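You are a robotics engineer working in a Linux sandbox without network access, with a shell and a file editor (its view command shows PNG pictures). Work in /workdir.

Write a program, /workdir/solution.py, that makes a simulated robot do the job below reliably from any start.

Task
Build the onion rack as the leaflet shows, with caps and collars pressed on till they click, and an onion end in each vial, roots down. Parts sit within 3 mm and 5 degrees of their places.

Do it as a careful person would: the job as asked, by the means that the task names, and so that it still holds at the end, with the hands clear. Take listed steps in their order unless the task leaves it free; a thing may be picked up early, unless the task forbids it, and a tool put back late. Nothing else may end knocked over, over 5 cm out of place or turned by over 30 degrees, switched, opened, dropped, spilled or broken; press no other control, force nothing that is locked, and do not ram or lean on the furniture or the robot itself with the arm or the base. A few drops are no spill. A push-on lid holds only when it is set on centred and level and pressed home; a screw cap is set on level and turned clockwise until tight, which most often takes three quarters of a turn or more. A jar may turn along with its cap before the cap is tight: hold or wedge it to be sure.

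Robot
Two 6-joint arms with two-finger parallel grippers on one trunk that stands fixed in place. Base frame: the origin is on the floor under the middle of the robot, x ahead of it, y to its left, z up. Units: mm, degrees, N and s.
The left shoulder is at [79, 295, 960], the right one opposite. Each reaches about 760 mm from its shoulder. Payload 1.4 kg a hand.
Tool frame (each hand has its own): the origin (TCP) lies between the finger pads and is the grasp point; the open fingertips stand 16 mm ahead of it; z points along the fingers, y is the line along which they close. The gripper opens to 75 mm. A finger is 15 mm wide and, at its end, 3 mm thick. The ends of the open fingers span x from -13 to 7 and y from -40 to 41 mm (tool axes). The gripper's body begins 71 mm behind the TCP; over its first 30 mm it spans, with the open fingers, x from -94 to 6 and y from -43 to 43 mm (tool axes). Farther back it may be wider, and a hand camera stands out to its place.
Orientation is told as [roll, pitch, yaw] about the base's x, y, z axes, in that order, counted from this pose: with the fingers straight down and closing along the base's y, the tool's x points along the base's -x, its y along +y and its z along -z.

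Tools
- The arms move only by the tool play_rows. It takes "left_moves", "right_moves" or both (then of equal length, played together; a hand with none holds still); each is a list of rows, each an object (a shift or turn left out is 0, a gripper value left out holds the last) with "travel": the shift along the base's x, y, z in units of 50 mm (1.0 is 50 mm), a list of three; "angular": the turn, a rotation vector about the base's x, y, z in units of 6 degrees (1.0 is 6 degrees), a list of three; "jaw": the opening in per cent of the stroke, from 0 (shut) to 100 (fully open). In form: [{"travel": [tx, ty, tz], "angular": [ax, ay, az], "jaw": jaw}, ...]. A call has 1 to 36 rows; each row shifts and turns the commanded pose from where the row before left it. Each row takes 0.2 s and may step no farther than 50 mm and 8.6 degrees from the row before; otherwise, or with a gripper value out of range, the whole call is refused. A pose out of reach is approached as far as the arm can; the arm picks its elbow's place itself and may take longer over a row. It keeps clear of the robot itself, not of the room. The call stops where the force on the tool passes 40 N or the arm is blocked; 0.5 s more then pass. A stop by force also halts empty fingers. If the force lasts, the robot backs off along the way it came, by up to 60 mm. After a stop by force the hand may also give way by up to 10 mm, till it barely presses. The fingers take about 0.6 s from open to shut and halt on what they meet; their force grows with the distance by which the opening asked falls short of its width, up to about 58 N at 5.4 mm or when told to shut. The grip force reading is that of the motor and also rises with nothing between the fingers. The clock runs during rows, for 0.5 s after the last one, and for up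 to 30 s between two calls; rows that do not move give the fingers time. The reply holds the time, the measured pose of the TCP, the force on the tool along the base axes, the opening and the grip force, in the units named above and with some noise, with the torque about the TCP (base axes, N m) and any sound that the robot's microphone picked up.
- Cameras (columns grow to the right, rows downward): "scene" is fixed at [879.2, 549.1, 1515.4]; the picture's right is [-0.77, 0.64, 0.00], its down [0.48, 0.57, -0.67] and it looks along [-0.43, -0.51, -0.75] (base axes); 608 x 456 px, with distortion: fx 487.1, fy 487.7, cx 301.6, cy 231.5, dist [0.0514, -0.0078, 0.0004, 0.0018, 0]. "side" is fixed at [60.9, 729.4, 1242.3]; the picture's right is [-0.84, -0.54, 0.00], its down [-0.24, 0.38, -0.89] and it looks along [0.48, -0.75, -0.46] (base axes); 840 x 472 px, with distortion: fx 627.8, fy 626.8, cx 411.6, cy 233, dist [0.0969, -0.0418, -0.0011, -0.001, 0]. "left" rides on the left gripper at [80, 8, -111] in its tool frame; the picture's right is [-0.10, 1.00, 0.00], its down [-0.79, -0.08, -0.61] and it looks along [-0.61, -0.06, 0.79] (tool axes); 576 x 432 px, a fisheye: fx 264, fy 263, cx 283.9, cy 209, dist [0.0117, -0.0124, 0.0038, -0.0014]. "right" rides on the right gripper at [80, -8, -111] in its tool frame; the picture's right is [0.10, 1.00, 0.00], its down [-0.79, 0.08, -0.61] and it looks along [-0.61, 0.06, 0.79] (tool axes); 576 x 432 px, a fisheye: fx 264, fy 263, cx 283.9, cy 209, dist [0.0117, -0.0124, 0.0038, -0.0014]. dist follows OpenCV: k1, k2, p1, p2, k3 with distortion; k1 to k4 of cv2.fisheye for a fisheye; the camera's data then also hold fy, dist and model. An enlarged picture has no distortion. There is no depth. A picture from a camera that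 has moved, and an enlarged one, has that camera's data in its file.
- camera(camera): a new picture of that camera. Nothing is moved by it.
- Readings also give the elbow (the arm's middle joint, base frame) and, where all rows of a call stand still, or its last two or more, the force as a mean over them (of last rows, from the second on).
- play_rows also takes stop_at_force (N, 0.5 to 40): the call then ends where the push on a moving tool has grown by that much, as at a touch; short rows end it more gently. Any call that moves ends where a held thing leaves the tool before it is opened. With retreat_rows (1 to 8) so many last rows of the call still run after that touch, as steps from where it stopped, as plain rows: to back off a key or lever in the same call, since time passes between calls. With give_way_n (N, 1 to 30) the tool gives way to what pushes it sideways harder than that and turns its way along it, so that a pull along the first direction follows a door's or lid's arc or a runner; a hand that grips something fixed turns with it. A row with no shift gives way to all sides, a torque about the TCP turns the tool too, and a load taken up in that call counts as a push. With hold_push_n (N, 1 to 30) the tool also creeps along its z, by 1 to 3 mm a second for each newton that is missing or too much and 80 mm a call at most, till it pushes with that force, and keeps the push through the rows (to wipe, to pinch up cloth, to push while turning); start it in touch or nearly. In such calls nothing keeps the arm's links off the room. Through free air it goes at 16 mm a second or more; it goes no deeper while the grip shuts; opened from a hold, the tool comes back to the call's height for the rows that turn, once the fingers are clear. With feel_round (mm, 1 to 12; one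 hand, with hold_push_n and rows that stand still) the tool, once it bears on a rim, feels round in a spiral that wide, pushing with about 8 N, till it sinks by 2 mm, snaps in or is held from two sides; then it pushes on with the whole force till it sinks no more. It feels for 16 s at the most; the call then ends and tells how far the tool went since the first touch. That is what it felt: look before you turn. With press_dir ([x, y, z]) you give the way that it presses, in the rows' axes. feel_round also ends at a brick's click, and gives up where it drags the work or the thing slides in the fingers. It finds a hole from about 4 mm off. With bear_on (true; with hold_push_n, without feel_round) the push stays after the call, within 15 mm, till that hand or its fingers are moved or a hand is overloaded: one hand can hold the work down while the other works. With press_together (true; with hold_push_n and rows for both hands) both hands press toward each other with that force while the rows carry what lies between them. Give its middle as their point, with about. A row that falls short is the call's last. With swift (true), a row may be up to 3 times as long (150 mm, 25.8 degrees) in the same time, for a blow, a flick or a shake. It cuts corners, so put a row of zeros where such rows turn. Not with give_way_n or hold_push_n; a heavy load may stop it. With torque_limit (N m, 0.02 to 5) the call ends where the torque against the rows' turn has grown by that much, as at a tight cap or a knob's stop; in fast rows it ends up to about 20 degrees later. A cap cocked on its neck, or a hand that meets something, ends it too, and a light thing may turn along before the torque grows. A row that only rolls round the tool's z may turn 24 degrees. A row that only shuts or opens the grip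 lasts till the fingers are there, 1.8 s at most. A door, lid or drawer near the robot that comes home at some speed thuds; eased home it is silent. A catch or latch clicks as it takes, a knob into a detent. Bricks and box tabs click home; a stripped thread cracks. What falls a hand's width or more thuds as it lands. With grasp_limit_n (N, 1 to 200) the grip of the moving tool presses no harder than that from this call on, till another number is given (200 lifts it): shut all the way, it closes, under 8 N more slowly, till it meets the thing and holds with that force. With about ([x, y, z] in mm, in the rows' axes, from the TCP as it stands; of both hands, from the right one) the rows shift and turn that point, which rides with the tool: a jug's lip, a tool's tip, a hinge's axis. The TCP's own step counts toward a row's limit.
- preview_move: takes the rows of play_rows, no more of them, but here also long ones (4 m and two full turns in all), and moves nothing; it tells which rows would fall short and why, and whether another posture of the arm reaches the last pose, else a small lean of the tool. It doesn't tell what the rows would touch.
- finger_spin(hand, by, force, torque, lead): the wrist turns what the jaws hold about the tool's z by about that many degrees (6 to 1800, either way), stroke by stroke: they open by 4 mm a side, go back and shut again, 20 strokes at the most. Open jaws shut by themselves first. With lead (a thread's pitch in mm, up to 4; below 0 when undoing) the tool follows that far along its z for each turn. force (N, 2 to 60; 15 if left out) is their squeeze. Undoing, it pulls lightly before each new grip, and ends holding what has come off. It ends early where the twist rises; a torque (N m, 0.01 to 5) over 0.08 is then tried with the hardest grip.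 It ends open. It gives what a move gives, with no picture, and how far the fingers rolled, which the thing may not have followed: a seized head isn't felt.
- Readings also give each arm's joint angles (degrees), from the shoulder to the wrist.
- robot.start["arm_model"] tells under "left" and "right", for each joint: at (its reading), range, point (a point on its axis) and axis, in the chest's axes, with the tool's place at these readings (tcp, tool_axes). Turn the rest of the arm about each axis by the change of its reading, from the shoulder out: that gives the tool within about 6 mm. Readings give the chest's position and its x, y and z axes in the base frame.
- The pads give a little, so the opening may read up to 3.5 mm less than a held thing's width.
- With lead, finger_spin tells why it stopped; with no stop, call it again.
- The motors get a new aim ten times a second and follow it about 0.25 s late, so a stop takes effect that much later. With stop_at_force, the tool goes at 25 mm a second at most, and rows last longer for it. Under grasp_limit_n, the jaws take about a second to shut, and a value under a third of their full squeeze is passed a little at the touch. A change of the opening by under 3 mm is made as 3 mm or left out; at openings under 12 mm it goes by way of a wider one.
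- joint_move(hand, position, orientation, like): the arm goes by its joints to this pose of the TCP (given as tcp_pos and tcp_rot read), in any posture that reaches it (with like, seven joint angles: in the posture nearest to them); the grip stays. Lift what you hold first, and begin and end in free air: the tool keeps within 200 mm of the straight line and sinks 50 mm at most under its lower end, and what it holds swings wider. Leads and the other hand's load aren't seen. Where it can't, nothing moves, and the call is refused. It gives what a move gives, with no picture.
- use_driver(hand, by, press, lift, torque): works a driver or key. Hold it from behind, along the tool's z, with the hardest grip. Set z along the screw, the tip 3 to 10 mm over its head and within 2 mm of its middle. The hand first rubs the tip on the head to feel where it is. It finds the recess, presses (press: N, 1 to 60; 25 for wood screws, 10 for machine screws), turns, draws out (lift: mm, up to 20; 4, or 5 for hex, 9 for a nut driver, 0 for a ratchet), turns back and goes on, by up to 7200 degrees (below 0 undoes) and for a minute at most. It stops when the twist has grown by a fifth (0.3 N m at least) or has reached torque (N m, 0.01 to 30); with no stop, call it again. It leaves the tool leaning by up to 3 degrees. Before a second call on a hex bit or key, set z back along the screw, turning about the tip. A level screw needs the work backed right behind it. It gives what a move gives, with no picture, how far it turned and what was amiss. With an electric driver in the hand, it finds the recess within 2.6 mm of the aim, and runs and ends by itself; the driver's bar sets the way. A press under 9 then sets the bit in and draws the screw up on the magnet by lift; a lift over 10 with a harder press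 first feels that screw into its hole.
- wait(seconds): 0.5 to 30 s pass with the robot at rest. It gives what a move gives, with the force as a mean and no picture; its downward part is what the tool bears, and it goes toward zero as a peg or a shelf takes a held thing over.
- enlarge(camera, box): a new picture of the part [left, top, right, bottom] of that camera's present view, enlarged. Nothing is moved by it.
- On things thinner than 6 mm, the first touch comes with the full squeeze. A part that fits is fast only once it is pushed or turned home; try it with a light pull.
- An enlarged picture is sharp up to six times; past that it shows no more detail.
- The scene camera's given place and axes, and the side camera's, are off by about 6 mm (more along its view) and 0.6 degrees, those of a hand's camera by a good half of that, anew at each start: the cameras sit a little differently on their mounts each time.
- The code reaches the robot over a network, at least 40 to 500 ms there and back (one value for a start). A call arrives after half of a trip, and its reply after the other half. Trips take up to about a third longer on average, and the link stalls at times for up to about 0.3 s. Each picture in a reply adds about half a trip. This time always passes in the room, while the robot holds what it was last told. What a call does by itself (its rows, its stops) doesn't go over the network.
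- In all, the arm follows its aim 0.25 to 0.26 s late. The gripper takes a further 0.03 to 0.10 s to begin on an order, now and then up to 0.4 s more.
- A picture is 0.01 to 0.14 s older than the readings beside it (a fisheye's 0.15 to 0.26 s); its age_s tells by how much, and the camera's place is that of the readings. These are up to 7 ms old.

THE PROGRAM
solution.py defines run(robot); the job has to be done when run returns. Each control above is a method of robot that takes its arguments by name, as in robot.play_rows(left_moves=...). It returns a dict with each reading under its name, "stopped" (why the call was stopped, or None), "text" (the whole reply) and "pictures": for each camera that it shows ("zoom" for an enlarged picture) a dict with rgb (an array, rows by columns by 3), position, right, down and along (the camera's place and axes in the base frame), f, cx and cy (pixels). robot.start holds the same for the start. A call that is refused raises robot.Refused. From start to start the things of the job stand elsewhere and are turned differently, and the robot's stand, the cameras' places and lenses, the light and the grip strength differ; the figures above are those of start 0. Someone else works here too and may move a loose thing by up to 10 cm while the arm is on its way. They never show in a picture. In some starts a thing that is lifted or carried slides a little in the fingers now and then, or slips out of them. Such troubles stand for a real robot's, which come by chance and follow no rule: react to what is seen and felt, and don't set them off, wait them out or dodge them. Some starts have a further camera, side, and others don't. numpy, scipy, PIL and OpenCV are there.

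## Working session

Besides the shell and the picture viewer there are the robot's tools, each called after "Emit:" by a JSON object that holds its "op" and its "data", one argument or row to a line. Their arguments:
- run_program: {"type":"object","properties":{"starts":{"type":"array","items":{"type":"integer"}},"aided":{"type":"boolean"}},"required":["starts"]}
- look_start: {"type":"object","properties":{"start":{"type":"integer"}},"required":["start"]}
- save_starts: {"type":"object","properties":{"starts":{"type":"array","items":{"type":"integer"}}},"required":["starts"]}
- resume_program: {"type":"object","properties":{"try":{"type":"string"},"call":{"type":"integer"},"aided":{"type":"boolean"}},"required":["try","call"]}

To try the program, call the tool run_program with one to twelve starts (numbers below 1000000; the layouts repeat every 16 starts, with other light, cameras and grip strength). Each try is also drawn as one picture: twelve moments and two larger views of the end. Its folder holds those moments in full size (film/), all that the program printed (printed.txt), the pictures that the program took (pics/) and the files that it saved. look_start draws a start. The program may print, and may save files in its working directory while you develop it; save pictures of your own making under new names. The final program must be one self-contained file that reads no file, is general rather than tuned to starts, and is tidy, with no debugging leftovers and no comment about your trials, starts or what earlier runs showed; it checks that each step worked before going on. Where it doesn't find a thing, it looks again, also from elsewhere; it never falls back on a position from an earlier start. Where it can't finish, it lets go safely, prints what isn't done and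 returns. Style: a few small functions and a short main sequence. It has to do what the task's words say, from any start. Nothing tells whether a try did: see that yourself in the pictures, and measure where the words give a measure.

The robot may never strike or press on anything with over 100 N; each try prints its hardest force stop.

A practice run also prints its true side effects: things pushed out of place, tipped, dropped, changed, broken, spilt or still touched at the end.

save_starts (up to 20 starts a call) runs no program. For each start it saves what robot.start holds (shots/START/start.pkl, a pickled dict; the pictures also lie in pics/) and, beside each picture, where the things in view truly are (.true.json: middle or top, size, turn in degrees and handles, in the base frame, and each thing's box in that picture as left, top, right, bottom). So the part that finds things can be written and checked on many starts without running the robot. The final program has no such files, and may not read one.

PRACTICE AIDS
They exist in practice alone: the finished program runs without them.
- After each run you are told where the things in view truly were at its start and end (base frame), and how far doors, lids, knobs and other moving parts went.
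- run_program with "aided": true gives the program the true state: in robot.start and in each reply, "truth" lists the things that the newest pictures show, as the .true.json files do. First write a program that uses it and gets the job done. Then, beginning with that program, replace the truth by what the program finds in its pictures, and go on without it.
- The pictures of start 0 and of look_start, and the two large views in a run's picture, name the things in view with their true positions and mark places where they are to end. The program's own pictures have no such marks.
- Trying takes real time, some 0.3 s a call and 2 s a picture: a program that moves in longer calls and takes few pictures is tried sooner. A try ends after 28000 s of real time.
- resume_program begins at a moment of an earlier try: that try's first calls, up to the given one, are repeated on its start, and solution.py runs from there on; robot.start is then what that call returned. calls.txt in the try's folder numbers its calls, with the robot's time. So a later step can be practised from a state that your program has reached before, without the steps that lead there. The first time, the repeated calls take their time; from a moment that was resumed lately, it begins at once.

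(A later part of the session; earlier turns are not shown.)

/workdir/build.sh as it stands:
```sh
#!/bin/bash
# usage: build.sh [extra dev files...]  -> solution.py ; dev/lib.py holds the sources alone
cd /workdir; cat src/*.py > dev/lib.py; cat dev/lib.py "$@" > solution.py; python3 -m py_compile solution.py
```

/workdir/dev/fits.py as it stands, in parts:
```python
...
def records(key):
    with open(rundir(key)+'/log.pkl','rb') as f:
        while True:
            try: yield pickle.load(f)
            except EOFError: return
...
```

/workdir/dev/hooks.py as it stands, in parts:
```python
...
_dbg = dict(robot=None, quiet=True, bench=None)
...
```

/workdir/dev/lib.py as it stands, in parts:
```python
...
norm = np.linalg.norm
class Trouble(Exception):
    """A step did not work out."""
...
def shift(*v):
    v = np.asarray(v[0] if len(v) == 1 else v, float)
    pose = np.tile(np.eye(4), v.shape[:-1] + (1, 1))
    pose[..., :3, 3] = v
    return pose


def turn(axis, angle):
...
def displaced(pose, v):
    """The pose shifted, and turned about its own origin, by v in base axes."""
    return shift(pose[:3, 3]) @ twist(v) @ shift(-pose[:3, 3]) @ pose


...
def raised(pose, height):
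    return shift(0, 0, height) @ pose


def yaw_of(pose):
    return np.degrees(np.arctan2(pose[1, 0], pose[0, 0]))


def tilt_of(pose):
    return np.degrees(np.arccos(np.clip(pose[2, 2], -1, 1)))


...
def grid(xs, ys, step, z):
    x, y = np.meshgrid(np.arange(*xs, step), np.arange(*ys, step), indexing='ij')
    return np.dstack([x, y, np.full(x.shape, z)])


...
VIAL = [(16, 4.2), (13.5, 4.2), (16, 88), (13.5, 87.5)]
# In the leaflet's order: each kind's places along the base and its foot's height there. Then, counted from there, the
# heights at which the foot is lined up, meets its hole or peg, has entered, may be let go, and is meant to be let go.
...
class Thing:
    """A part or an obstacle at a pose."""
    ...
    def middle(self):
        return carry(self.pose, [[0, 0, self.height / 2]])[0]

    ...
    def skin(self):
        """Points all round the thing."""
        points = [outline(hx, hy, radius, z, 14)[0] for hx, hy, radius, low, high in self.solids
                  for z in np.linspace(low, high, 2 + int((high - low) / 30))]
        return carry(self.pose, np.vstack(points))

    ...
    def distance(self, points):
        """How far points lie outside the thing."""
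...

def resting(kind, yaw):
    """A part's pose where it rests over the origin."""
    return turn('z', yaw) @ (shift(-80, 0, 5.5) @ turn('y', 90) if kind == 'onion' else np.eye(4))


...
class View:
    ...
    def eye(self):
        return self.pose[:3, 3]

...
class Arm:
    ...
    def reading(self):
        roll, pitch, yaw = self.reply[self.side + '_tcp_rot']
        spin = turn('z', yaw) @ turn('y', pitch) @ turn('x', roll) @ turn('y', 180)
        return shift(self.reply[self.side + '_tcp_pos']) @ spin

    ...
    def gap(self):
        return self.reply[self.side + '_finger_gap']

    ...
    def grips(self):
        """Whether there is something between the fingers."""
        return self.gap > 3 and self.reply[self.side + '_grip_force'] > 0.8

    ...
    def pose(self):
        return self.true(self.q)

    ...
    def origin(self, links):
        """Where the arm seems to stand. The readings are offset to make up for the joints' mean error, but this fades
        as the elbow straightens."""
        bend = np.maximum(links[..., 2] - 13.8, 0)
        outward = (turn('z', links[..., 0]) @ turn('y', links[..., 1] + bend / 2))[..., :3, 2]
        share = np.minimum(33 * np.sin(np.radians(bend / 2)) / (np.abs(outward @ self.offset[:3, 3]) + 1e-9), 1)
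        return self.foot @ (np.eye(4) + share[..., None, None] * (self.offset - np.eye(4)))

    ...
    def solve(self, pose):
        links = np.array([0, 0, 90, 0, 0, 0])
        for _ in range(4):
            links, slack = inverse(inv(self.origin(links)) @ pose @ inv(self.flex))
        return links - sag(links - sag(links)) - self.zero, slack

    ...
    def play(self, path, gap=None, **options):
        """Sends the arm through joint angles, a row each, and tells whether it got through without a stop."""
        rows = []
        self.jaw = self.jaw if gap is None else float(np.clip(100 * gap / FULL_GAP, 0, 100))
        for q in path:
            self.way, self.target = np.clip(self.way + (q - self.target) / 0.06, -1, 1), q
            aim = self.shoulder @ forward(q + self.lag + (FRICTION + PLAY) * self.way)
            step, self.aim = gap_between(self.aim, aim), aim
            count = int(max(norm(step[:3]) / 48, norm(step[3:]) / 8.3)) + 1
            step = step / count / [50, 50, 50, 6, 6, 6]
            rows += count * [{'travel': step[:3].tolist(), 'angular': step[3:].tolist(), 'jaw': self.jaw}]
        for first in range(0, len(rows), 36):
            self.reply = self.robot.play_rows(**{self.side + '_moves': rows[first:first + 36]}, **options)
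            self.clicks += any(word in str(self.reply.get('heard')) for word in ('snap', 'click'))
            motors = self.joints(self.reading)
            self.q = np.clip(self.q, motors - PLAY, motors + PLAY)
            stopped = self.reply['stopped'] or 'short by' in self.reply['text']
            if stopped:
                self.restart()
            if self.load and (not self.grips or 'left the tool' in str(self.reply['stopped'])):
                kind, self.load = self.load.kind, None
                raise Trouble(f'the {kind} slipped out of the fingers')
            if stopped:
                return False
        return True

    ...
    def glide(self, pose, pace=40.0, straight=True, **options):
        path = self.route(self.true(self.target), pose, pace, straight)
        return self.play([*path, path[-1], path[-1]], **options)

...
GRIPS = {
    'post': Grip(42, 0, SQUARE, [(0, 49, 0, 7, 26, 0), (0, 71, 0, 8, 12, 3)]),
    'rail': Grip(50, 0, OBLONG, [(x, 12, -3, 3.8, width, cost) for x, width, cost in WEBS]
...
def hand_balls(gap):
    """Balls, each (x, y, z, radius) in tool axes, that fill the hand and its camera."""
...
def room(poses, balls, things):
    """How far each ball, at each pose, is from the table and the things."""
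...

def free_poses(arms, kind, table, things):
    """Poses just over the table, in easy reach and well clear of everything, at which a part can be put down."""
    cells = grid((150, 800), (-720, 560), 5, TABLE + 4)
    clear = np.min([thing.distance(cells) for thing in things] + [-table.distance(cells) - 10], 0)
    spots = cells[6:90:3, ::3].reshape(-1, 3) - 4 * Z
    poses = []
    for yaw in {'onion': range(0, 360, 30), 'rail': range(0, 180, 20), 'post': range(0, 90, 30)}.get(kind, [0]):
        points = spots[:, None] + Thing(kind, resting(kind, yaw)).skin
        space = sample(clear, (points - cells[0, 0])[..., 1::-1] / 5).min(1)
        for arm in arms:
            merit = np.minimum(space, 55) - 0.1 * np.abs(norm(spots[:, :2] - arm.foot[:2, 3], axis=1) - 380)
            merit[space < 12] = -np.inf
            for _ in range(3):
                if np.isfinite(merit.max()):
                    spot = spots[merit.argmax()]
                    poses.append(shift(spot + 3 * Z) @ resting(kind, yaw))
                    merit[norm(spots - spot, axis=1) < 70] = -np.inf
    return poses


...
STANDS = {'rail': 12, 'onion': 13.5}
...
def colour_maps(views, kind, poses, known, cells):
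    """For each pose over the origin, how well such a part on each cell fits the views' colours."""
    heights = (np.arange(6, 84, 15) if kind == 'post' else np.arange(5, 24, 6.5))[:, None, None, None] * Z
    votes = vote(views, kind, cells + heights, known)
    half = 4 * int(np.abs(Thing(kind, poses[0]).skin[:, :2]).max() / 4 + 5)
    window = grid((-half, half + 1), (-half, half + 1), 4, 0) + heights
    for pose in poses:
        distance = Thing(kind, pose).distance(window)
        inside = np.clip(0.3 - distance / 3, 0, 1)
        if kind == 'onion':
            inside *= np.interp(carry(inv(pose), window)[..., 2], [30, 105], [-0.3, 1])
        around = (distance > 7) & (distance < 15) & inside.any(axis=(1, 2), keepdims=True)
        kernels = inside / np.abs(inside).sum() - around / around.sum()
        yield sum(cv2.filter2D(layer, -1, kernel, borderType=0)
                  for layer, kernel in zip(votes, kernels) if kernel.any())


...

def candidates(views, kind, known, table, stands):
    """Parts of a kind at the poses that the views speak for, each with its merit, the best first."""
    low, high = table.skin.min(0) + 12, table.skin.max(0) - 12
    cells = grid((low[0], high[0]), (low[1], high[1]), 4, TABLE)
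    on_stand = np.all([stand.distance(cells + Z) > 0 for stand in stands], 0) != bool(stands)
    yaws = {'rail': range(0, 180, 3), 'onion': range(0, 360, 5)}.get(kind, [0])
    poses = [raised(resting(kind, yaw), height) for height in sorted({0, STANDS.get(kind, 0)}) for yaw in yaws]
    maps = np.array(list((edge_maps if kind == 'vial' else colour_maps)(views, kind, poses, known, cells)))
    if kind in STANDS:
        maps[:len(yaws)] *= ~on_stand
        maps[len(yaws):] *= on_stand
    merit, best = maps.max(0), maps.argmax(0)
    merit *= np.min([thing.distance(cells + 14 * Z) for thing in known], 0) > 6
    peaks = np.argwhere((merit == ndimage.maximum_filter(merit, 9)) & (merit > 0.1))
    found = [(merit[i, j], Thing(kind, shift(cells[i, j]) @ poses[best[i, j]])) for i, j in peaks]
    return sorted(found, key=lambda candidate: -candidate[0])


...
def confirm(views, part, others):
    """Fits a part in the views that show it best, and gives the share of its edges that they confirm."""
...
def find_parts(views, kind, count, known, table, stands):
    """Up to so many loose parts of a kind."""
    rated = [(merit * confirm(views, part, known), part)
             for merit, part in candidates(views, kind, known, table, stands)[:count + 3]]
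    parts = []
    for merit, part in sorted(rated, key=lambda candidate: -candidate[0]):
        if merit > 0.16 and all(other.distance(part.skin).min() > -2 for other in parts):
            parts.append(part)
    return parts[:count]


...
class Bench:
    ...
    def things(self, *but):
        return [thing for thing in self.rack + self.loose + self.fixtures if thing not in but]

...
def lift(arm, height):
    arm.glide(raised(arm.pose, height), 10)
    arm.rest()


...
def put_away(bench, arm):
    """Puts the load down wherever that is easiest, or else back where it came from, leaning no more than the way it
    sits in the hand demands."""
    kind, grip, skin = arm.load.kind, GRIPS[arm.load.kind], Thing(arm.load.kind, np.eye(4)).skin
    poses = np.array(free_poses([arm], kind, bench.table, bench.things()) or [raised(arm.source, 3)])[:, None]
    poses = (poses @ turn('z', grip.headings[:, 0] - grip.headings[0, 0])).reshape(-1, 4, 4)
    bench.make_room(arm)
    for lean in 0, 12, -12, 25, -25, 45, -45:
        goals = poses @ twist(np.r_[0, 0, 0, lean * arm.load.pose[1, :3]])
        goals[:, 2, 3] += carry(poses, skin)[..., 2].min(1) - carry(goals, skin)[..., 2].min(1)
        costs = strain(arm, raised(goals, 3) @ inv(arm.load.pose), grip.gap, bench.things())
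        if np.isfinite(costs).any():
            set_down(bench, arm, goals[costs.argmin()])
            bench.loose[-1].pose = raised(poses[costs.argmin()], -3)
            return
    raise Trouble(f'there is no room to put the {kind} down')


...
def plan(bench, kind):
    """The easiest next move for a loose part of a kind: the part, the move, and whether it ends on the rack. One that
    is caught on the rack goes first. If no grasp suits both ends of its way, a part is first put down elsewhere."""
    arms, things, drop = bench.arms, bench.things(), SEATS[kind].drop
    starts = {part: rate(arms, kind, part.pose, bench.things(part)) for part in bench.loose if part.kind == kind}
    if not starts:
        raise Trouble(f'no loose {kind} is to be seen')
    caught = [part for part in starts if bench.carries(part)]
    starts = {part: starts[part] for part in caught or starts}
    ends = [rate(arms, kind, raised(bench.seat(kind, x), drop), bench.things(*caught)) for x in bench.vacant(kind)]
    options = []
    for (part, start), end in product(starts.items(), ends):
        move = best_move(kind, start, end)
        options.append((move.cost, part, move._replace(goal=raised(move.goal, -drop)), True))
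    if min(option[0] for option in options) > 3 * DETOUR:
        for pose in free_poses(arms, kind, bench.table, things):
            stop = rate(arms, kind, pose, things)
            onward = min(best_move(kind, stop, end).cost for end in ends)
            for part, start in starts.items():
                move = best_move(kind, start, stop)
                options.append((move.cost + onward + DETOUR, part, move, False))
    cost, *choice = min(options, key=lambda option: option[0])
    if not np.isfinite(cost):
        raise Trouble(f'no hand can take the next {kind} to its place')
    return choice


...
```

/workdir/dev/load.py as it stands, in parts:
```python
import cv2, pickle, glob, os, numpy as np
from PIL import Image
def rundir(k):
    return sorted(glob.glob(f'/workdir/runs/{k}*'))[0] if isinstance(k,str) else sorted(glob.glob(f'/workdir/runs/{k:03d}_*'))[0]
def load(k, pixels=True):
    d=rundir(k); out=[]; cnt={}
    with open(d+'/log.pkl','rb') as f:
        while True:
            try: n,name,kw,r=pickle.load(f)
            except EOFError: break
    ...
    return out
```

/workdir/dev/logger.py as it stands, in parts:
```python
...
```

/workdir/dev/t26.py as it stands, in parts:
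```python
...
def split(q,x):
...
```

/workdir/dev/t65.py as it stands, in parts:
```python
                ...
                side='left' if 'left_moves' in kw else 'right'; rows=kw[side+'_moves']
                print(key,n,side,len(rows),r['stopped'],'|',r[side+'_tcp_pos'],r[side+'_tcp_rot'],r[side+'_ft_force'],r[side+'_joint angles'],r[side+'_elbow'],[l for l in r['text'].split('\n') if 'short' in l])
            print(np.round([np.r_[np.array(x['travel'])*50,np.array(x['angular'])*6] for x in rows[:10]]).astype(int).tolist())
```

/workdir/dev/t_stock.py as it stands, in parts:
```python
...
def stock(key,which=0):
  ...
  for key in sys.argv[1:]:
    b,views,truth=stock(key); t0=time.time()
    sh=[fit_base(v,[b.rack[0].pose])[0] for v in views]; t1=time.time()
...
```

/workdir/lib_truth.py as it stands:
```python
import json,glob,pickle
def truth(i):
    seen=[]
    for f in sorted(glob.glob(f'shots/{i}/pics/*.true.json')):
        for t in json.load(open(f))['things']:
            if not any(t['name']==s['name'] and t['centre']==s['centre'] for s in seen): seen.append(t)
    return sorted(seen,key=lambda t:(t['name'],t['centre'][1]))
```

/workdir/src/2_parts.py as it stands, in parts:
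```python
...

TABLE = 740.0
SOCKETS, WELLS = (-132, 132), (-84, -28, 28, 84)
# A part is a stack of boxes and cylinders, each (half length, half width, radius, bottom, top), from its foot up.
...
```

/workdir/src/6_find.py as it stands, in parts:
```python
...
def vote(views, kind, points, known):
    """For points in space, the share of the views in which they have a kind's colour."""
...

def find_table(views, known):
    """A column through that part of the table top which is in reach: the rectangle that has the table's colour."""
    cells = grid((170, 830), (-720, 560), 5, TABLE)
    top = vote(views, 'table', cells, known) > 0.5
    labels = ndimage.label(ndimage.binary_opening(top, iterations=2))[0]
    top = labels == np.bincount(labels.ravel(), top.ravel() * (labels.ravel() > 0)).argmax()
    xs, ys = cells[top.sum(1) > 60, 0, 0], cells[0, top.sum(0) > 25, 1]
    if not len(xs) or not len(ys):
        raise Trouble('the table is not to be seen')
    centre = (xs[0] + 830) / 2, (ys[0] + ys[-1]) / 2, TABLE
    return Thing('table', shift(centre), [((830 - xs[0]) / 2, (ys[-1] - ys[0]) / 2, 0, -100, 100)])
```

View /tmp/m1.png

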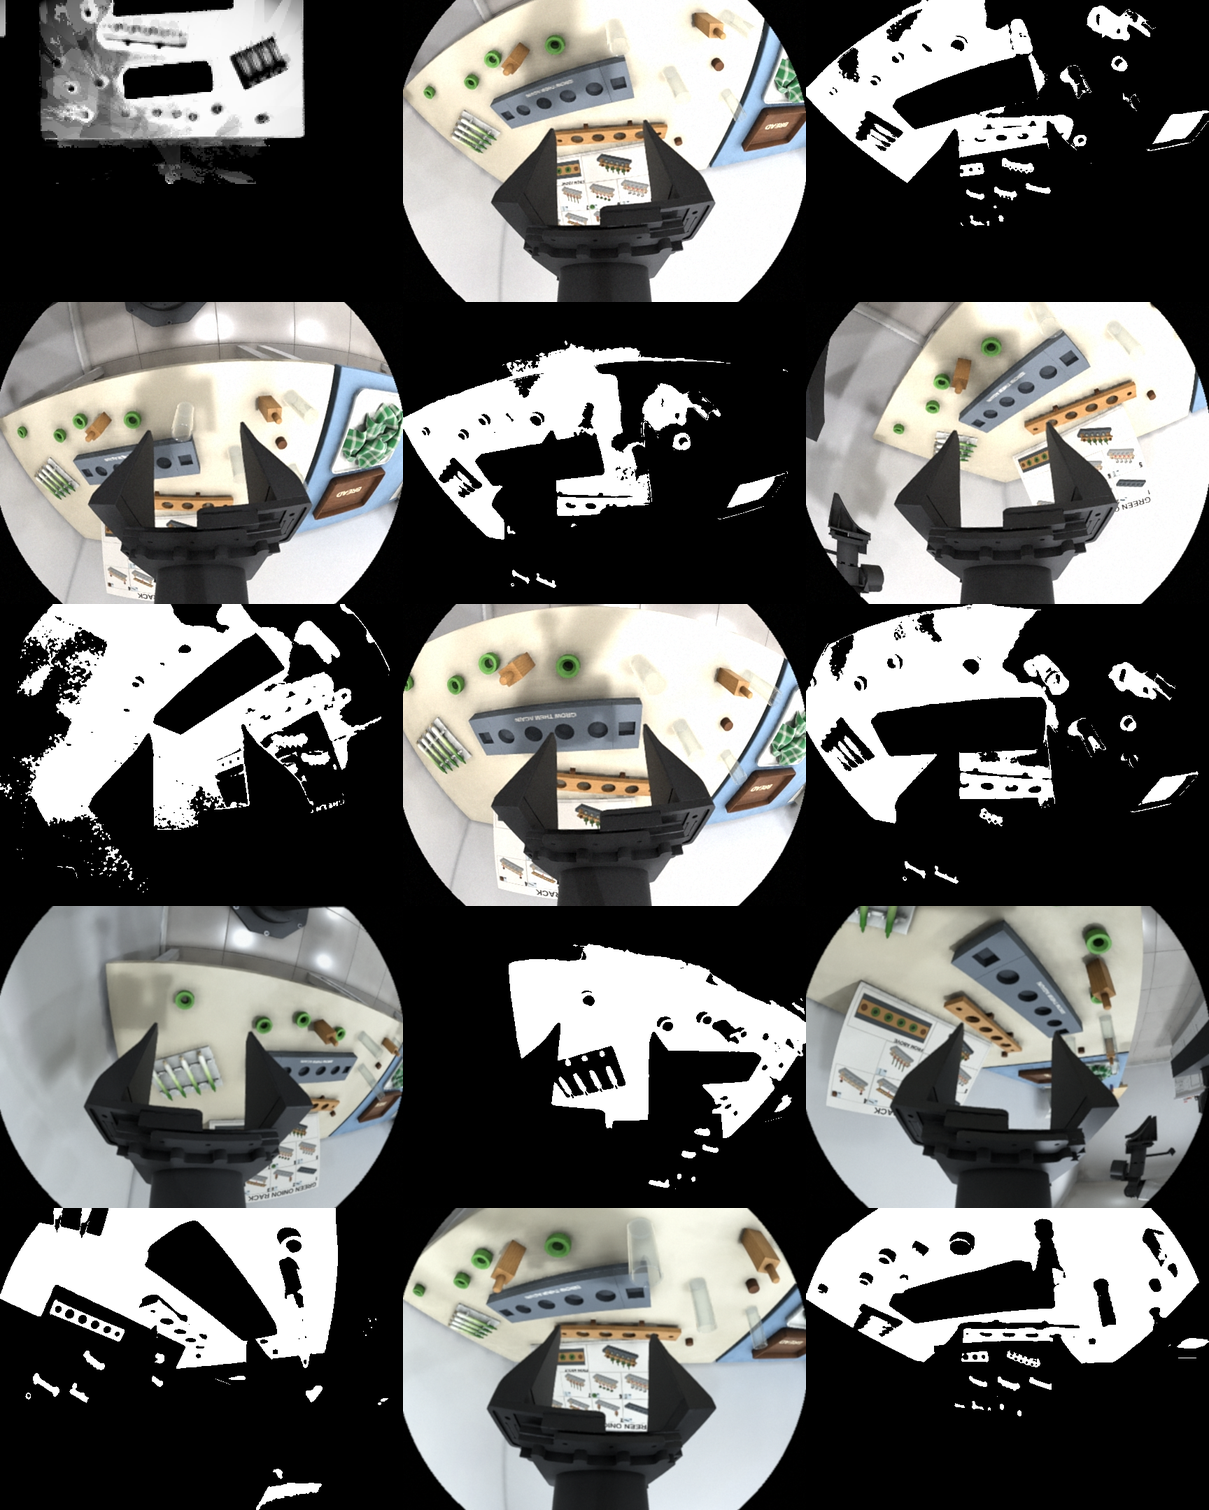

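```bash
cd /workdir/dev; export OMP_NUM_THREADS=1 OPENBLAS_NUM_THREADS=1; ls ../runs | grep -E "^0(2[7-9]|32)" | tr '\n' ' '; cat fits.py | head -30; cat > t69.py <<'E'
from t51 import *
from fits import records
import os,re
out=[]
for key in sorted(os.listdir('/workdir/runs')):
    if not re.match(r'0(27|28|29|32)_start',key): continue
    for n,name,kw,r in records(key):
        if name=='note' and kw.get('what')=='stock':
            t=Thing('table',*kw['table']); s=int(key.split('start')[1])
            out.append((s%16,s,t.skin.min(0)[:2].astype(int).tolist(),t.skin.max(0)[1].astype(int))); break
for o in sorted(out): print(o[0],o[1],o[2],o[3],o[3]-o[2][1],end=' | ')
E
time python t69.py
```

```text
027_start100 027_start101 027_start102 027_start103 027_start109 027_start112 027_start77 027_start80 027_start96 027_start97 027_start98 027_start99 028_start104 028_start105 028_start106 028_start107 028_start108 028_start110 028_start111 028_start113 028_start125 028_start128 028_start144 028_start96 029_start107 029_start114 029_start115 029_start116 029_start117 029_start118 029_start119 029_start120 029_start121 029_start122 029_start124 029_start96 032_start129 032_start130 032_start131 032_start132 032_start133 032_start134 032_start135 032_start137 032_start139 032_start141 032_start142 032_start160 """fits.py run calls(comma list or a-b) [cols scale] [-b]: draws the fits (blue before, red after) in the pictures of those calls"""
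from dbg import *
import pickle
from load import rundir
def records(key):
    with open(rundir(key)+'/log.pkl','rb') as f:
        while True:
            try: yield pickle.load(f)
            except EOFError: return
def show(key,want):
    pics={}; ims={}; notes={}
    for n,name,kw,r in records(key):
        if name in('camera','enlarge') and n in want:
            pics[n]=p=list(r['pictures'].values())[0]; p['rgb']=cv2.imdecode(p['png'],1); ims[n]=p['rgb'].copy(); cv2.putText(ims[n],key[-2:]+':'+str(n),(4,20),0,.7,(255,0,255),2)
        if name=='note' and kw.get('what')=='align' and kw['pic'] in pics:
            N=notes.setdefault(kw['pic'],{}); k=kw['things'][0][0]
            if k not in N or kw['share']-.12>N[k]['share']: N[k]=kw
    for n,N in notes.items():
        for line,(k,kw) in enumerate(N.items()):
            v=View(pics[n]); v.pose=kw['pose']
            for piece in hand_pieces(kw['gap']): v.cover(carry(kw['tool'],piece))
            oth=[Thing(*t) for t in kw['others']]
            try:
                if '-b' in sys.argv: draw(v,[Thing(*t) for t in kw['things']],oth,(0,80,255),ims[n])
                draw(v,[Thing(k_,kw['move']@p,s) for k_,p,s in kw['things']],oth,(255,0,0) if line==0 else (255,255,0),ims[n])
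            except Exception as e: print(e)
            cv2.putText(ims[n],'%s %.2f'%(k,kw['share']),(4,42+22*line),0,.7,(255,0,255),2)
    return list(ims.values())
if __name__=='__main__':
    ims=[]; a=[]
0 80 [335, -525] 410 935 | 0 96 [335, -525] 410 935 | 0 96 [335, -525] 410 935 | 0 96 [335, -525] 410 935 | 0 112 [335, -525] 410 935 | 0 128 [335, -525] 405 930 | 0 144 [335, -525] 410 935 | 0 160 [335, -525] 210 735 | 1 97 [235, -580] 355 935 | 1 113 [235, -580] 355 935 | 1 129 [235, -580] 355 935 | 2 98 [280, -630] 310 940 | 2 114 [285, -625] 310 935 | 2 130 [285, -625] 310 935 | 3 99 [285, -625] 310 935 | 3 115 [285, -625] 310 935 | 3 131 [285, -630] 310 940 | 4 100 [230, -630] 305 935 | 4 116 [235, -630] 305 935 | 4 132 [230, -630] 305 935 | 5 101 [335, -530] 405 935 | 5 117 [335, -525] 405 930 | 5 133 [335, -525] 410 935 | 6 102 [235, -580] 360 940 | 6 118 [235, -580] 360 940 | 6 134 [235, -580] 360 940 | 7 103 [280, -475] 455 930 | 7 119 [280, -480] 455 935 | 7 135 [280, -475] 455 930 | 8 104 [285, -580] 360 940 | 8 120 [280, -580] 360 940 | 9 105 [235, -480] 455 935 | 9 121 [235, -480] 455 935 | 9 137 [235, -480] 445 925 | 10 106 [240, -580] 360 940 | 10 122 [240, -580] 360 940 | 11 107 [265, -530] 405 935 | 11 139 [285, -525] 410 935 | 12 108 [280, -580] 355 935 | 12 124 [280, -580] 355 935 | 13 77 [330, -585] 355 940 | 13 109 [330, -580] 355 935 | 13 125 [330, -580] 355 935 | 13 141 [330, -580] 355 935 | 14 110 [285, -580] 360 940 | 14 142 [285, -580] 360 940 | 15 111 [280, -630] 305 935 | 
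real	0m1.245s
user	0m0.660s
sys	0m0.359s
```

```bash
cd /workdir/runs; for r in 019 022 023 027 028 029 032; do for d in ${r}_start*; do grep -H -E "slipped" $d/printed.txt | sed -e 's/\/printed.txt:Looking again: the//' -e 's/slipped out of the fingers.//' ; done; done | sort | uniq -c | awk '{printf "%s:%s x%s; ",$2,$3,$1}'; echo; cd ../dev; python sy.py 032_start130 0 200 'PLAN|picked|slip' | head -20; cat sy.py; grep -n -i "left the tool" -r ../runs/03[2]_start*/calls.txt | head -10
```

```text
019_start42:onion x1; 019_start43:onion x1; 022_start55:onion x1; 022_start61:onion x1; 022_start61:rail x1; 022_start63:onion x1; 023_start77:rail x1; 023_start78:rail x1; 027_start98:rail x1; 032_start130:post x1; 032_start134:rail x1; 
62 PLAN post left final [416 173 779] -> [470 -12 754] cost 0.4 pitch 18>18 hold [-2.2 0. 55.7] t=59 cpu 0
71  picked: moved [-0.9 -0.4 0.7] share 0.85 gap 25.1 load [-0.4 0. -0.2] true (([1.3, -1. , -0.5]), 1)
83 PLAN post left final [659 205 779] -> [447 -274 754] cost 9.9 pitch 57>57 hold [-4.3 -5.1 75.4] t=169 cpu 0
91 TROUBLE the post slipped out of the fingers
"""sy.py RUN_startS lo hi [regex]: compact says"""
from summ import *
lo,hi=int(sys.argv[2]),int(sys.argv[3])
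for n,t in cached('/workdir/runs/'+sys.argv[1]):
    if lo<=n<=hi and (len(sys.argv)<5 or re.search(sys.argv[4],t)): print(n,re.sub(r'\s+',' ',t).replace('array','').replace('[ ','[').replace(' ]',']')[:170])
```

```bash
cd /workdir/dev; export OMP_NUM_THREADS=1 OPENBLAS_NUM_THREADS=1; cat > t70.py <<'E'
from t51 import *
from fits import records
key,lo,hi=sys.argv[1],int(sys.argv[2]),int(sys.argv[3]); side=sys.argv[4]; word=sys.argv[5]
for n,name,kw,r in records(key):
    if lo<=n<=hi and name=='play_rows':
        T=[(np.round(t['centre']).astype(int).tolist(),round(t['tilt'])) for t in r.get('truth',[]) if word in t['name'] and norm(np.subtract(t['centre'],r[side+'_tcp_pos']))<150]
        print(n,len(kw.get(side+'_moves',[])),r['clock'],r[side+'_tcp_pos'],r[side+'_tcp_rot'],'gap',r[side+'_finger_gap'],r[side+'_grip_force'],'F',r[side+'_ft_force'],r['stopped'],r.get('heard'),T)
E
python t70.py 032_start130 86 93 left post; python t70.py 032_start134 0 0 left rail; for k in 032_start134 027_start98 023_start78 022_start61; do python sy.py $k 0 9999 'slipped'; done; grep -c . ../runs/032_start130/printed.txt; ls ../runs/032_start130
```

```text
86 7 178.2 [657.4, 204.6, 830.5] [2.3, -55.7, 21.6] gap 42.0 0.0 F [0.0, 0.0, 3.6] None None [([657, 204, 780], 0), ([660, 130, 749], 0)]
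88 4 180.6 [655.9, 204.5, 816.5] [2.1, -55.8, 23.7] gap 42.0 0.0 F [-5.0, 1.2, 1.3] None None [([657, 204, 780], 0), ([660, 130, 749], 0)]
89 4 182.4 [659.8, 201.5, 814.8] [1.4, -56.5, 23.4] gap 42.0 0.1 F [-1.6, 1.0, 1.7] None None [([657, 204, 780], 0), ([660, 130, 749], 0)]
90 6 184.8 [659.3, 201.5, 813.5] [1.8, -56.5, 22.9] gap 10.6 60.4 F [-2.7, 1.3, 1.8] None None [([658, 202, 780], 1), ([660, 130, 749], 0)]
91 8 187.4 [657.8, 201.8, 836.7] [2.3, -56.1, 22.3] gap 0.0 45.9 F [-0.2, 0.5, 0.7] stopped in row 7 (left hand): the held thing left the tool; the commanded pose is now the measured one None [([689, 159, 753], 90), ([660, 130, 749], 0)]
92 16 191.6 [419.7, 72.4, 966.6] [-0.3, -15.9, -11.4] gap 0.0 46.2 F [-0.7, 1.4, -3.0] None None []
113 TROUBLE the rail slipped out of the fingers
112 TROUBLE the rail slipped out of the fingers
113 TROUBLE the rail slipped out of the fingers
95 TROUBLE the rail slipped out of the fingers
409 TROUBLE the onion slipped out of the fingers
12
calls.txt
film
film.png
log.pkl
pics
printed.txt
says.pkl
solution.py
```

```bash
cd /workdir/dev; export OMP_NUM_THREADS=1 OPENBLAS_NUM_THREADS=1; cat > t71.py <<'E'
from t51 import *
from fits import records
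import os,re
for key in sorted(os.listdir('/workdir/runs')):
    if not re.match(r'0(19|22|23|25|26|27|28|29|30|31|32)_start',key): continue
    if not os.path.exists('/workdir/runs/'+key+'/printed.txt') or 'slipped' not in open('/workdir/runs/'+key+'/printed.txt').read(): continue
    hist=[]; picks=0
    for n,name,kw,r in records(key):
        if name=='play_rows':
            side='left' if 'left_moves' in kw else 'right'
            if 'grasp_limit_n' in kw: picks+=1; hist=[]
            hist.append((n,r['clock'],round(r[side+'_tcp_pos'][2]),r[side+'_finger_gap'],r[side+'_grip_force']))
            if 'left the tool' in str(r['stopped']) or (len(hist)>1 and hist[-1][3]<3 and hist[-2][3]>3):
                print(key,'pick',picks,side,hist[0],hist[-2:] if len(hist)>2 else hist[-1],str(r['stopped'])[:18],r.get('heard'))
E
python t71.py
```

```text
019_start42 pick 15 right (430, 917.3, 764, 12.6, 6.9) [(431, 919.4, 785, 12.2, 6.0), (432, 926.9, 965, 0.0, 7.9)] None None
019_start42 pick 15 right (430, 917.3, 764, 12.6, 6.9) [(454, 972.3, 996, 74.6, 0.1), (455, 976.4, 974, 0.0, 7.7)] None None
019_start43 pick 16 right (409, 795.5, 764, 10.3, 7.3) [(410, 797.6, 786, 10.3, 7.0), (411, 799.8, 875, 0.0, 31.9)] stopped in row 6 ( None
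019_start43 pick 16 right (409, 795.5, 764, 10.3, 7.3) [(433, 843.9, 1000, 74.9, 0.0), (434, 848.0, 968, 0.0, 32.0)] None None
022_start55 pick 15 right (395, 892.6, 774, 10.1, 9.4) [(396, 894.9, 802, 10.1, 9.2), (397, 897.2, 882, 8.4, 0.1)] stopped in row 6 ( None
022_start61 pick 3 right (93, 197.2, 775, 28.0, 52.6) [(94, 199.4, 800, 27.6, 53.0), (95, 201.3, 859, 0.0, 38.1)] stopped in row 4 ( None
022_start61 pick 3 right (93, 197.2, 775, 28.0, 52.6) [(105, 223.8, 1000, 75.0, 0.0), (106, 227.8, 967, 0.0, 38.3)] None None
022_start61 pick 17 right (408, 842.5, 769, 9.8, 27.8) (409, 844.8, 791, 8.4, 0.1) stopped in row 7 ( None
022_start63 pick 15 right (377, 758.0, 777, 9.8, 4.0) [(389, 779.4, 877, 9.5, 2.7), (390, 782.6, 944, 9.0, 0.1)] stopped in row 10  None
023_start77 pick 3 right (111, 223.2, 781, 25.3, 52.8) (112, 225.9, 815, 0.0, 37.7) stopped in row 8 ( None
023_start77 pick 3 right (111, 223.2, 781, 25.3, 52.8) [(122, 251.7, 1000, 75.0, 0.0), (123, 256.0, 970, 0.0, 38.6)] None None
023_start78 pick 3 right (111, 219.5, 766, 27.8, 55.9) [(112, 221.7, 780, 27.8, 55.6), (113, 223.8, 867, 0.0, 43.1)] stopped in row 5 ( None
023_start78 pick 3 right (111, 219.5, 766, 27.8, 55.9) [(135, 271.2, 997, 75.0, 0.0), (136, 275.4, 966, 0.0, 43.5)] None None
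027_start98 pick 3 right (111, 200.7, 766, 26.3, 60.0) (112, 202.6, 787, 0.0, 44.9) stopped in row 5 ( None
027_start98 pick 3 right (111, 200.7, 766, 26.3, 60.0) [(122, 226.4, 1000, 74.9, 0.1), (123, 230.5, 967, 0.0, 45.0)] None None
032_start130 pick 2 left (90, 184.8, 814, 10.6, 60.4) (91, 187.4, 837, 0.0, 45.9) stopped in row 7 ( None
032_start134 pick 3 right (111, 188.7, 767, 28.5, 57.5) [(112, 190.7, 785, 28.4, 57.0), (113, 193.3, 866, 0.0, 40.6)] stopped in row 6 ( None
032_start134 pick 3 right (111, 188.7, 767, 28.5, 57.5) [(135, 236.9, 996, 75.0, 0.0), (136, 240.9, 967, 0.0, 40.6)] None None
```

```bash
cd /workdir; python - <<'E'
import re
p='src/6_find.py'; s=open(p).read()
i=s.index('def find_table')
s=s[:i]+'''def find_table(views, known):
    """A column through that part of the table top which is in reach, where its width best fits the table's colour."""
    cells, across = grid((170, 830), (-720, 560), 5, TABLE), TABLE_WIDTH // 5 + 1
    top = vote(views, 'table', cells, known) - 0.45
    right = np.convolve(top.sum(0), np.ones(across), 'valid').argmax()
    x, y, _ = cells[top[:, right:right + across].sum(1).cumsum().argmin(), right] + 5 * X
    half = (830 - x) / 2, TABLE_WIDTH / 2
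    return Thing('table', shift(x + half[0], y + half[1], TABLE), [(*half, 0, -100, 100)])
'''
open(p,'w').write(s)
p='src/2_parts.py'; s=open(p).read()
s=s.replace("TABLE = 740.0\n","TABLE, TABLE_WIDTH = 740.0, 935\n")
open(p,'w').write(s)
E
./build.sh dev/logger.py dev/hooks.py; cd dev; export OMP_NUM_THREADS=1 OPENBLAS_NUM_THREADS=1; cat load.py | head -30; cat > t72.py <<'E'
from t_stock import *
import os,re
for key in sorted(os.listdir('/workdir/runs')):
    if not re.match(sys.argv[1],key): continue
    try: b,views,truth=stock(key)
    except Exception as e: print(key,'--',end=' | '); continue
    t=find_table(views,[*b.rack,b.fixtures[1]])
    print(key[-3:],(t.skin.min(0)-b.table.skin.min(0))[:2].astype(int),int(t.skin.max(0)[1]-b.table.skin.max(0)[1]),end=' | ',flush=True)
E
time python t72.py '0(28|29|32)_start'
```

```text
import cv2, pickle, glob, os, numpy as np
from PIL import Image
def rundir(k):
    return sorted(glob.glob(f'/workdir/runs/{k}*'))[0] if isinstance(k,str) else sorted(glob.glob(f'/workdir/runs/{k:03d}_*'))[0]
def load(k, pixels=True):
    d=rundir(k); out=[]; cnt={}
    with open(d+'/log.pkl','rb') as f:
        while True:
            try: n,name,kw,r=pickle.load(f)
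            except EOFError: break
            if pixels:
                for c,p in r.get('pictures',{}).items():
                    if 'png' in p: p['rgb']=cv2.imdecode(p['png'],1)
                    else:
                        k=cnt.get(c,0); cnt[c]=k+1
                        p['rgb']=np.array(Image.open(sorted(glob.glob(f'{d}/pics/*_{c}.png'))[k]).convert('RGB'))
            out.append((n,name,kw,r))
    return out
104 [0 0] -5 | 105 [0 0] 0 | 106 [0 5] 0 | 028_start107 -- | 108 [0 0] 0 | 110 [0 5] 0 | 111 [0 0] 0 | 113 [0 0] 0 | 125 [0 0] 0 | 128 [0 0] 5 | 144 [0 0] 0 | t96 [0 0] 0 | 107 [10  5] 5 | 114 [0 0] 0 | 115 [0 0] 0 | 116 [0 0] 0 | 117 [ 0 -5] 0 | 118 [0 5] 0 | 119 [0 0] 0 | 120 [0 5] 0 | 121 [0 0] 0 | 122 [0 5] 0 | 124 [0 0] 0 | t96 [0 0] 0 | 129 [0 0] 0 | 130 [0 0] 0 | 131 [5 5] 0 | 132 [0 0] 0 | 133 [0 0] 0 | 134 [0 5] 0 | 135 [0 0] 5 | 137 [0 0] 10 | 139 [0 0] 0 | 141 [0 0] 0 | 142 [0 5] 0 | 160 [0 0] 200 | 
real	0m42.639s
user	0m40.741s
sys	0m1.347s
```

```bash
cd /workdir/dev; export OMP_NUM_THREADS=1 OPENBLAS_NUM_THREADS=1; sed -i 's/    b,views,truth=stock(key); t0=time.time()/    b,views,truth=stock(key); t0=time.time(); b.table=find_table(views,[*b.rack,b.fixtures[1]])/' t_stock.py; python t_stock.py 032_start160; python fits.py 032_start130:93-99 4 .6
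```

```text
032_start160 base 98 94 90 95 99 88 96 99 92 97 92 81 73 89 92 80 88 91 83 93 7s
   post +69x71:1/-1 +64x77:1/-1;   rail +64x74:1 -15x15:X -15x17:X -15x16:X;   cap +74x61:1 +64x60:2 -29x47:X -25x48:X;   vial +73x39:1 +71x46:1 +56x47:6 +51x40:1 -43x35:X -38x30:X -34x32:X;   collar +86x79:1 +84x87:1 +84x80:X +80x64:X -26x36:X -25x35:X -25x33:X;   onion +53x64:3 +51x56:5 +51x63:3 +50x59:2 -47x27:X -46x27:X -45x29:X; 8s
```

View /tmp/m1.png

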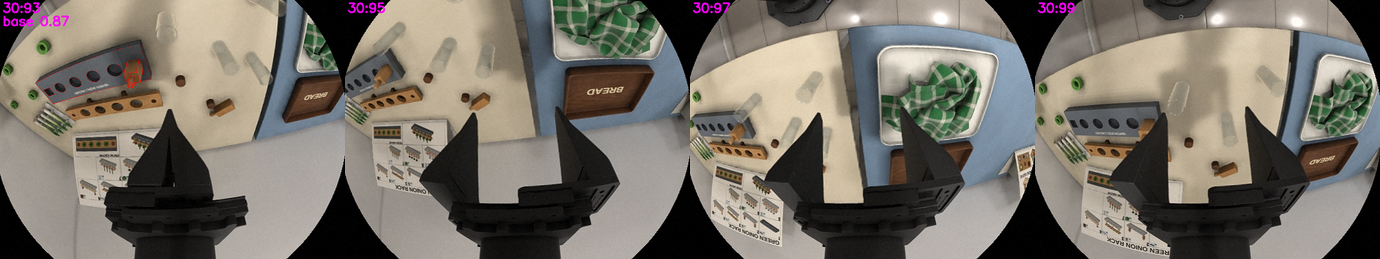

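```bash
cd /workdir/dev; export OMP_NUM_THREADS=1 OPENBLAS_NUM_THREADS=1; for r in 022 023 027 028 029 032; do for d in ../runs/${r}_start*; do k=$(basename $d); python sy.py $k 0 9999 'PLAN post' | grep -E "hold \[.* 7[0-9]\.[0-9]*\]" | sed "s/^/$k /" | cut -c1-110; done; done
```

```text
022_start50 67 PLAN post left final [659 205 779] -> [446 -274 754] cost 9.9 pitch 57>57 hold [-4.3 -5.1 75.4]
022_start57 65 PLAN post left final [782 212 779] -> [411 -121 754] cost 9.9 pitch 63>63 hold [-6.7 -2.4 74.6]
023_start66 83 PLAN post left final [658 206 779] -> [448 -274 754] cost 9.8 pitch 57>57 hold [-4.3 -5.1 75.4]
027_start98 83 PLAN post left final [659 204 779] -> [448 -274 754] cost 9.9 pitch 57>57 hold [-4.3 -5.1 75.4]
028_start105 83 PLAN post left final [784 211 779] -> [412 -121 754] cost 10.0 pitch 63>63 hold [-6.7 -2.4 74.
029_start114 83 PLAN post left final [659 205 779] -> [447 -274 754] cost 9.9 pitch 57>57 hold [-4.3 -5.1 75.4
029_start121 83 PLAN post left final [782 212 779] -> [411 -122 754] cost 9.8 pitch 63>63 hold [-6.7 -2.4 74.6
032_start130 83 PLAN post left final [659 205 779] -> [447 -274 754] cost 9.9 pitch 57>57 hold [-4.3 -5.1 75.4
032_start137 83 PLAN post left final [782 212 779] -> [411 -122 754] cost 9.9 pitch 63>63 hold [-6.7 -2.4 74.6
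```

```bash
cd /workdir/dev; cat t_plan.py; cat exp_perch.py
```

```text
from dbg import *
import pickle,time,os
from lib_truth import truth
kinds={'slate base':'base','square post':'post','vial rail':'rail','growing vial':'vial','green onion end':'onion','post cap':'cap','vial collar':'collar'}
def scene(i):
    os.chdir('/workdir'); T=truth(i); st=pickle.load(open(f'shots/{i}/start.pkl','rb')); things=[]
    for t in T:
        k=kinds[t['name']]; P=shift(t['centre'])@turn('z',t['yaw'])
        if k=='onion': P=P@turn('x',-90)
        things.append(Thing(k,P@shift(0,0,-SHAPES[k][-1][4]/2)))
    b=Bench(Fake(st)); b.rack=[t for t in things if t.kind=='base']; b.loose=[t for t in things if t.kind!='base']
    b.table=Thing('table',shift(560,-60,740),[(270,460,0,-100,100)])
    b.fixtures+=[s for p in b.loose if p.kind in STANDS for s in stands_under(p)]
    return b
def describe(p): return '%d/%d'%(np.degrees(np.arctan2(-p[0,1],p[1,1])),np.degrees(np.arctan2(p[2,0],-p[2,2]))*-1)
if __name__=='__main__':
  for i in map(int,sys.argv[1:]) if len(sys.argv)>1 else range(16):
    b=scene(i); out=[]; t0=time.time()
    for kind in (SEATS if not os.environ.get("K") else os.environ["K"].split()):
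        out.append('|'+kind)
        for _ in range(10):
            if not b.vacant(kind) or not any(p.kind==kind for p in b.loose): break
            try: p,m,final=plan(b,kind)
            except Trouble as e: out.append('XXX'); break
            out.append('%s%s%.0f(%s>%s)'%('' if final else '*',m.arm.side[0],m.cost,describe(p.pose@m.grasp),describe(m.goal@m.grasp)))
            b.loose.remove(p); (b.rack if final else b.loose).append(Thing(kind,m.goal if final else raised(m.goal,-3)))
    print(i,*out,'%.1fs'%(time.time()-t0),flush=True)

_enter, _sink = enter, sink
def enter(arm, goal, way):
    if arm.load.kind == 'rail' and not _dbg.get('forced'):
        _dbg['forced'] = 1
        end = shift(132 * (1 if arm.robot.n % 2 else -1), 0, 0)
        _enter(arm, goal @ end @ turn('z', 1.7) @ inv(end), way)
        return True
    return _enter(arm, goal, way)


def sink(arm, goal):
    if _dbg.get('forced') == 1:
        _dbg['forced'] = 2
        return True
    return _sink(arm, goal)


_install = install
def install(bench, kind):
    if kind in ('post', 'rail'):
        _install(bench, kind)
```

```bash
cd /workdir; python - <<'E'
def sub(p,a,b):
    s=open(p).read(); assert s.count(a)==1,(p,a); open(p,'w').write(s.replace(a,b))
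sub('src/2_parts.py','''def resting(kind, yaw):
    """A part's pose where it rests over the origin."""
    return turn('z', yaw) @ (shift(-80, 0, 5.5) @ turn('y', 90) if kind == 'onion' else np.eye(4))
''','''def resting(kind, yaw, lying):
    """A part's pose where it stands or lies over the origin."""
    return turn('z', yaw) @ (shift(LYING[kind]) @ turn('y', 90) if lying else np.eye(4))


def lies(kind, pose):
    return kind == 'onion' or kind in LYING and tilt_of(pose) > 45
''')
sub('src/2_parts.py','''# In the leaflet's order: each''','''# Where the foot is of an onion, or of a fallen post, that lies over the origin.
LYING = {'onion': (-80, 0, 5.5), 'post': (-35, 0, 12.8)}
# In the leaflet's order: each''')
sub('src/5_plan.py',"def free_poses(arms, kind, table, things):","def free_poses(arms, kind, lying, table, things):")
sub('src/5_plan.py',"for yaw in {'onion': range(0, 360, 30), 'rail': range(0, 180, 20), 'post': range(0, 90, 30)}.get(kind, [0]):","for yaw in range(0, 360, 30) if lying else {'rail': range(0, 180, 20), 'post': range(0, 90, 30)}.get(kind, [0]):")
sub('src/5_plan.py',"Thing(kind, resting(kind, yaw)).skin","Thing(kind, resting(kind, yaw, lying)).skin")
sub('src/5_plan.py',"@ resting(kind, yaw))","@ resting(kind, yaw, lying))")
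sub('src/5_plan.py',"(0, 71, 0, 8, 12, 3)]","(0, 49, 0, 12, 26, 2), (0, 71, 0, 8, 12, 25)]")
sub('src/6_find.py',"heights = (np.arange(6, 84, 15) if kind == 'post' else np.arange(5, 24, 6.5))[:, None, None, None] * Z",
 "tall = Thing(kind, poses[0]).middle[2] > 30\n    heights = (np.arange(6, 84, 15) if tall else np.arange(5, 24, 6.5))[:, None, None, None] * Z")
sub('src/6_find.py',"def candidates(views, kind, known, table, stands):","def candidates(views, kind, lying, known, table, stands):")
sub('src/6_find.py',"""    yaws = {'rail': range(0, 180, 3), 'onion': range(0, 360, 5)}.get(kind, [0])
    poses = [raised(resting(kind, yaw), height) for height in sorted({0, STANDS.get(kind, 0)}) for yaw in yaws]""",
"""    yaws = range(0, 360, 5) if lying else range(0, 180, 3) if kind == 'rail' else [0]
    poses = [raised(resting(kind, yaw, lying), height) for height in sorted({0, STANDS.get(kind, 0)}) for yaw in yaws]""")
sub('src/6_find.py',"""    rated = [(merit * confirm(views, part, known), part)
             for merit, part in candidates(views, kind, known, table, stands)[:count + 3]]""",
"""    rated = [(merit * confirm(views, part, known), part) for lying in {kind == 'onion', kind in LYING}
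             for merit, part in candidates(views, kind, lying, known, table, stands)[:count + 3]]""")
sub('src/8_handle.py',"""    poses = np.array(free_poses([arm], kind, bench.table, bench.things()) or [raised(arm.source, 3)])[:, None]
    poses = (poses @ turn(""","""    poses = free_poses([arm], kind, lies(kind, arm.source), bench.table, bench.things()) or [raised(arm.source, 3)]
    poses = (np.array(poses)[:, None] @ turn(""")
sub('src/9_job.py',"free_poses(arms, kind, bench.table, things)","free_poses(arms, kind, any(lies(kind, part.pose) for part in starts), bench.table, things)")
E
./build.sh dev/logger.py dev/hooks.py; awk 'length>120' dev/lib.py; cd dev; export OMP_NUM_THREADS=1 OPENBLAS_NUM_THREADS=1; K=post python t_plan.py
```

```text
0 |post r0(27/15>4/15) l2(-88/11>4/11) 0.6s
1 |post r0(41/11>-2/11) l4(-31/51>-2/51) 0.4s
2 |post l0(-16/18>-5/18) *l1(-25/33>-60/33) r0(29/11>-5/11) 2.1s
3 |post r0(-10/11>-2/11) l1(8/29>-2/29) 0.4s
4 |post l0(2/15>2/15) l4(-47/51>-88/51) 0.5s
5 |post r0(22/15>-6/15) l1(-58/24>-6/24) 0.4s
6 |post r0(58/15>6/15) l1(-44/15>6/15) 0.5s
7 |post l0(-46/11>-10/11) l3(-27/24>-10/24) 0.5s
8 |post l0(-14/15>1/15) r0(77/15>1/15) 0.6s
9 |post l0(-36/15>1/15) l54(4/66>-59/66) 1.8s
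10 |post r0(53/18>6/18) l1(-26/15>6/15) 0.5s
11 |post r1(16/27>17/27) l2(-33/24>17/24) 0.4s
12 |post r0(16/15>2/15) l0(-7/15>2/15) 0.5s
13 |post l1(-35/24>-12/24) l5(-29/63>-12/63) 0.4s
14 |post r0(80/15>4/15) l0(-2/15>4/15) 0.5s
15 |post r0(55/15>-13/15) l0(-14/24>-13/24) 0.4s
```

```bash
cd /workdir; sed -i 's/(0, 71, 0, 8, 12, 25)/(0, 71, 0, 8, 12, 11)/' src/5_plan.py; ./build.sh dev/logger.py dev/hooks.py; cd dev; export OMP_NUM_THREADS=1 OPENBLAS_NUM_THREADS=1; K=post python t_plan.py 2 9; cat > t73.py <<'E'
from t_stock import *
import os,re,lib
def posts(key,which):
    b,views,truth=stock(key,which); b.table=find_table(views,[*b.rack,b.fixtures[1]]) if which==0 else b.table
    known=b.rack+[t for t in b.fixtures if t.kind=='leaflet']
    known+=find_parts(views,'rail',1,known,b.table,[])
    o=[]
    for lying in False,True:
        for m,p in candidates(views,'post',lying,known,b.table,[])[:4]:
            s=confirm(views,p,known); o.append('%s%.0fx%.0f@%s%s'%('L' if lying else 'U',100*m,100*s,p.middle[:2].astype(int).tolist(),'/%.0f'%yaw_of(p.pose@turn('y',-90)) if lying else ''))
    print(key[-3:],*o,flush=True)
    if which: print([(t['centre'],t['yaw'],t['tilt']) for t in truth if 'square' in t['name']])
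for a in sys.argv[1:]:
    k,w=a.split(':'); posts(k,int(w))
E
python t73.py 032_start130:1 032_start130:2 032_start130:0 032_start160:0 032_start133:0 032_start141:0
```

```text
2 |post l0(-16/18>-5/18) *l1(-25/33>-60/33) r0(29/11>-5/11) 2.2s
9 |post l0(-36/15>1/15) l26(4/66>-59/66) 1.8s
130 U36x29@[676, 185] L75x79@[690, 161]/-60
[([415.0, 171.0, 780.0], -16.0, 1), ([413.0, 172.0, 806.0], -16.0, 1), ([469.0, -15.0, 841.0], -5.0, 8), ([471.0, -12.0, 812.0], -5.0, 7), ([658.0, 202.0, 780.0], 156.0, 1), ([469.0, -13.0, 794.0], -6.0, 0), ([689.0, 159.0, 753.0], -61.0, 90)]
130 U31x32@[674, 177] U14x28@[657, 138] L63x72@[688, 158]/-60
[([415.0, 171.0, 780.0], -16.0, 1), ([413.0, 172.0, 806.0], -16.0, 1), ([469.0, -15.0, 841.0], -5.0, 8), ([471.0, -12.0, 812.0], -5.0, 7), ([658.0, 202.0, 780.0], 156.0, 1), ([469.0, -13.0, 794.0], -6.0, 0), ([689.0, 159.0, 753.0], -61.0, 90)]
130 U61x85@[416, 173] U59x79@[659, 205] L62x45@[652, 205]/161 L59x38@[420, 173]/-144
160 U69x71@[415, -71] U64x77@[412, 254] L65x36@[411, 251]/-103 L57x37@[422, -91]/-60
133 U69x73@[368, 9] U67x74@[402, 167] L63x36@[404, 167]/-81 L62x31@[362, 25]/66
141 U57x63@[673, 230] U51x74@[571, 193] L55x46@[674, 230]/-156 L52x45@[577, 188]/-152
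```

```bash
cd /workdir; python - <<'E'
def sub(p,a,b):
    s=open(p).read(); assert s.count(a)==1,(p,a); open(p,'w').write(s.replace(a,b))
sub('src/6_find.py',"all(other.distance(part.skin).min() > -2 for other in parts)","all(other.distance(np.vstack([part.skin, part.middle])).min() > -2 for other in parts)")
E
cat > dev/exp_fall.py <<'E'

_pick = pick
def pick(bench, arm, part, grasp):
    _pick(bench, arm, part, grasp)
    if part.kind == 'post' and tilt_of(part.pose) < 45 and _dbg.setdefault('falls', 0) < 2:
        _dbg['falls'] += 1
        axis = turn('z', 25 * arm.robot.n)[:3, 0]
        for sign in 1, -1:
            pose = displaced(arm.pose, np.r_[0, 0, -8, sign * 32 * axis])
            if arm.solve(pose)[1] > 0 and room(pose, hand_balls(60), bench.things()).min() > 5:
                arm.glide(pose, 15)
                break
        arm.load = None
        arm.play([arm.target] * 4, gap=60)
        lift(arm, 40)
        raise Trouble('the post was dropped on purpose')


_install = install
def install(bench, kind):
    if kind == 'post':
        _install(bench, kind)
E
./build.sh dev/logger.py dev/hooks.py dev/exp_fall.py; awk 'length>120' dev/lib.py
```

```text
(no output)
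```

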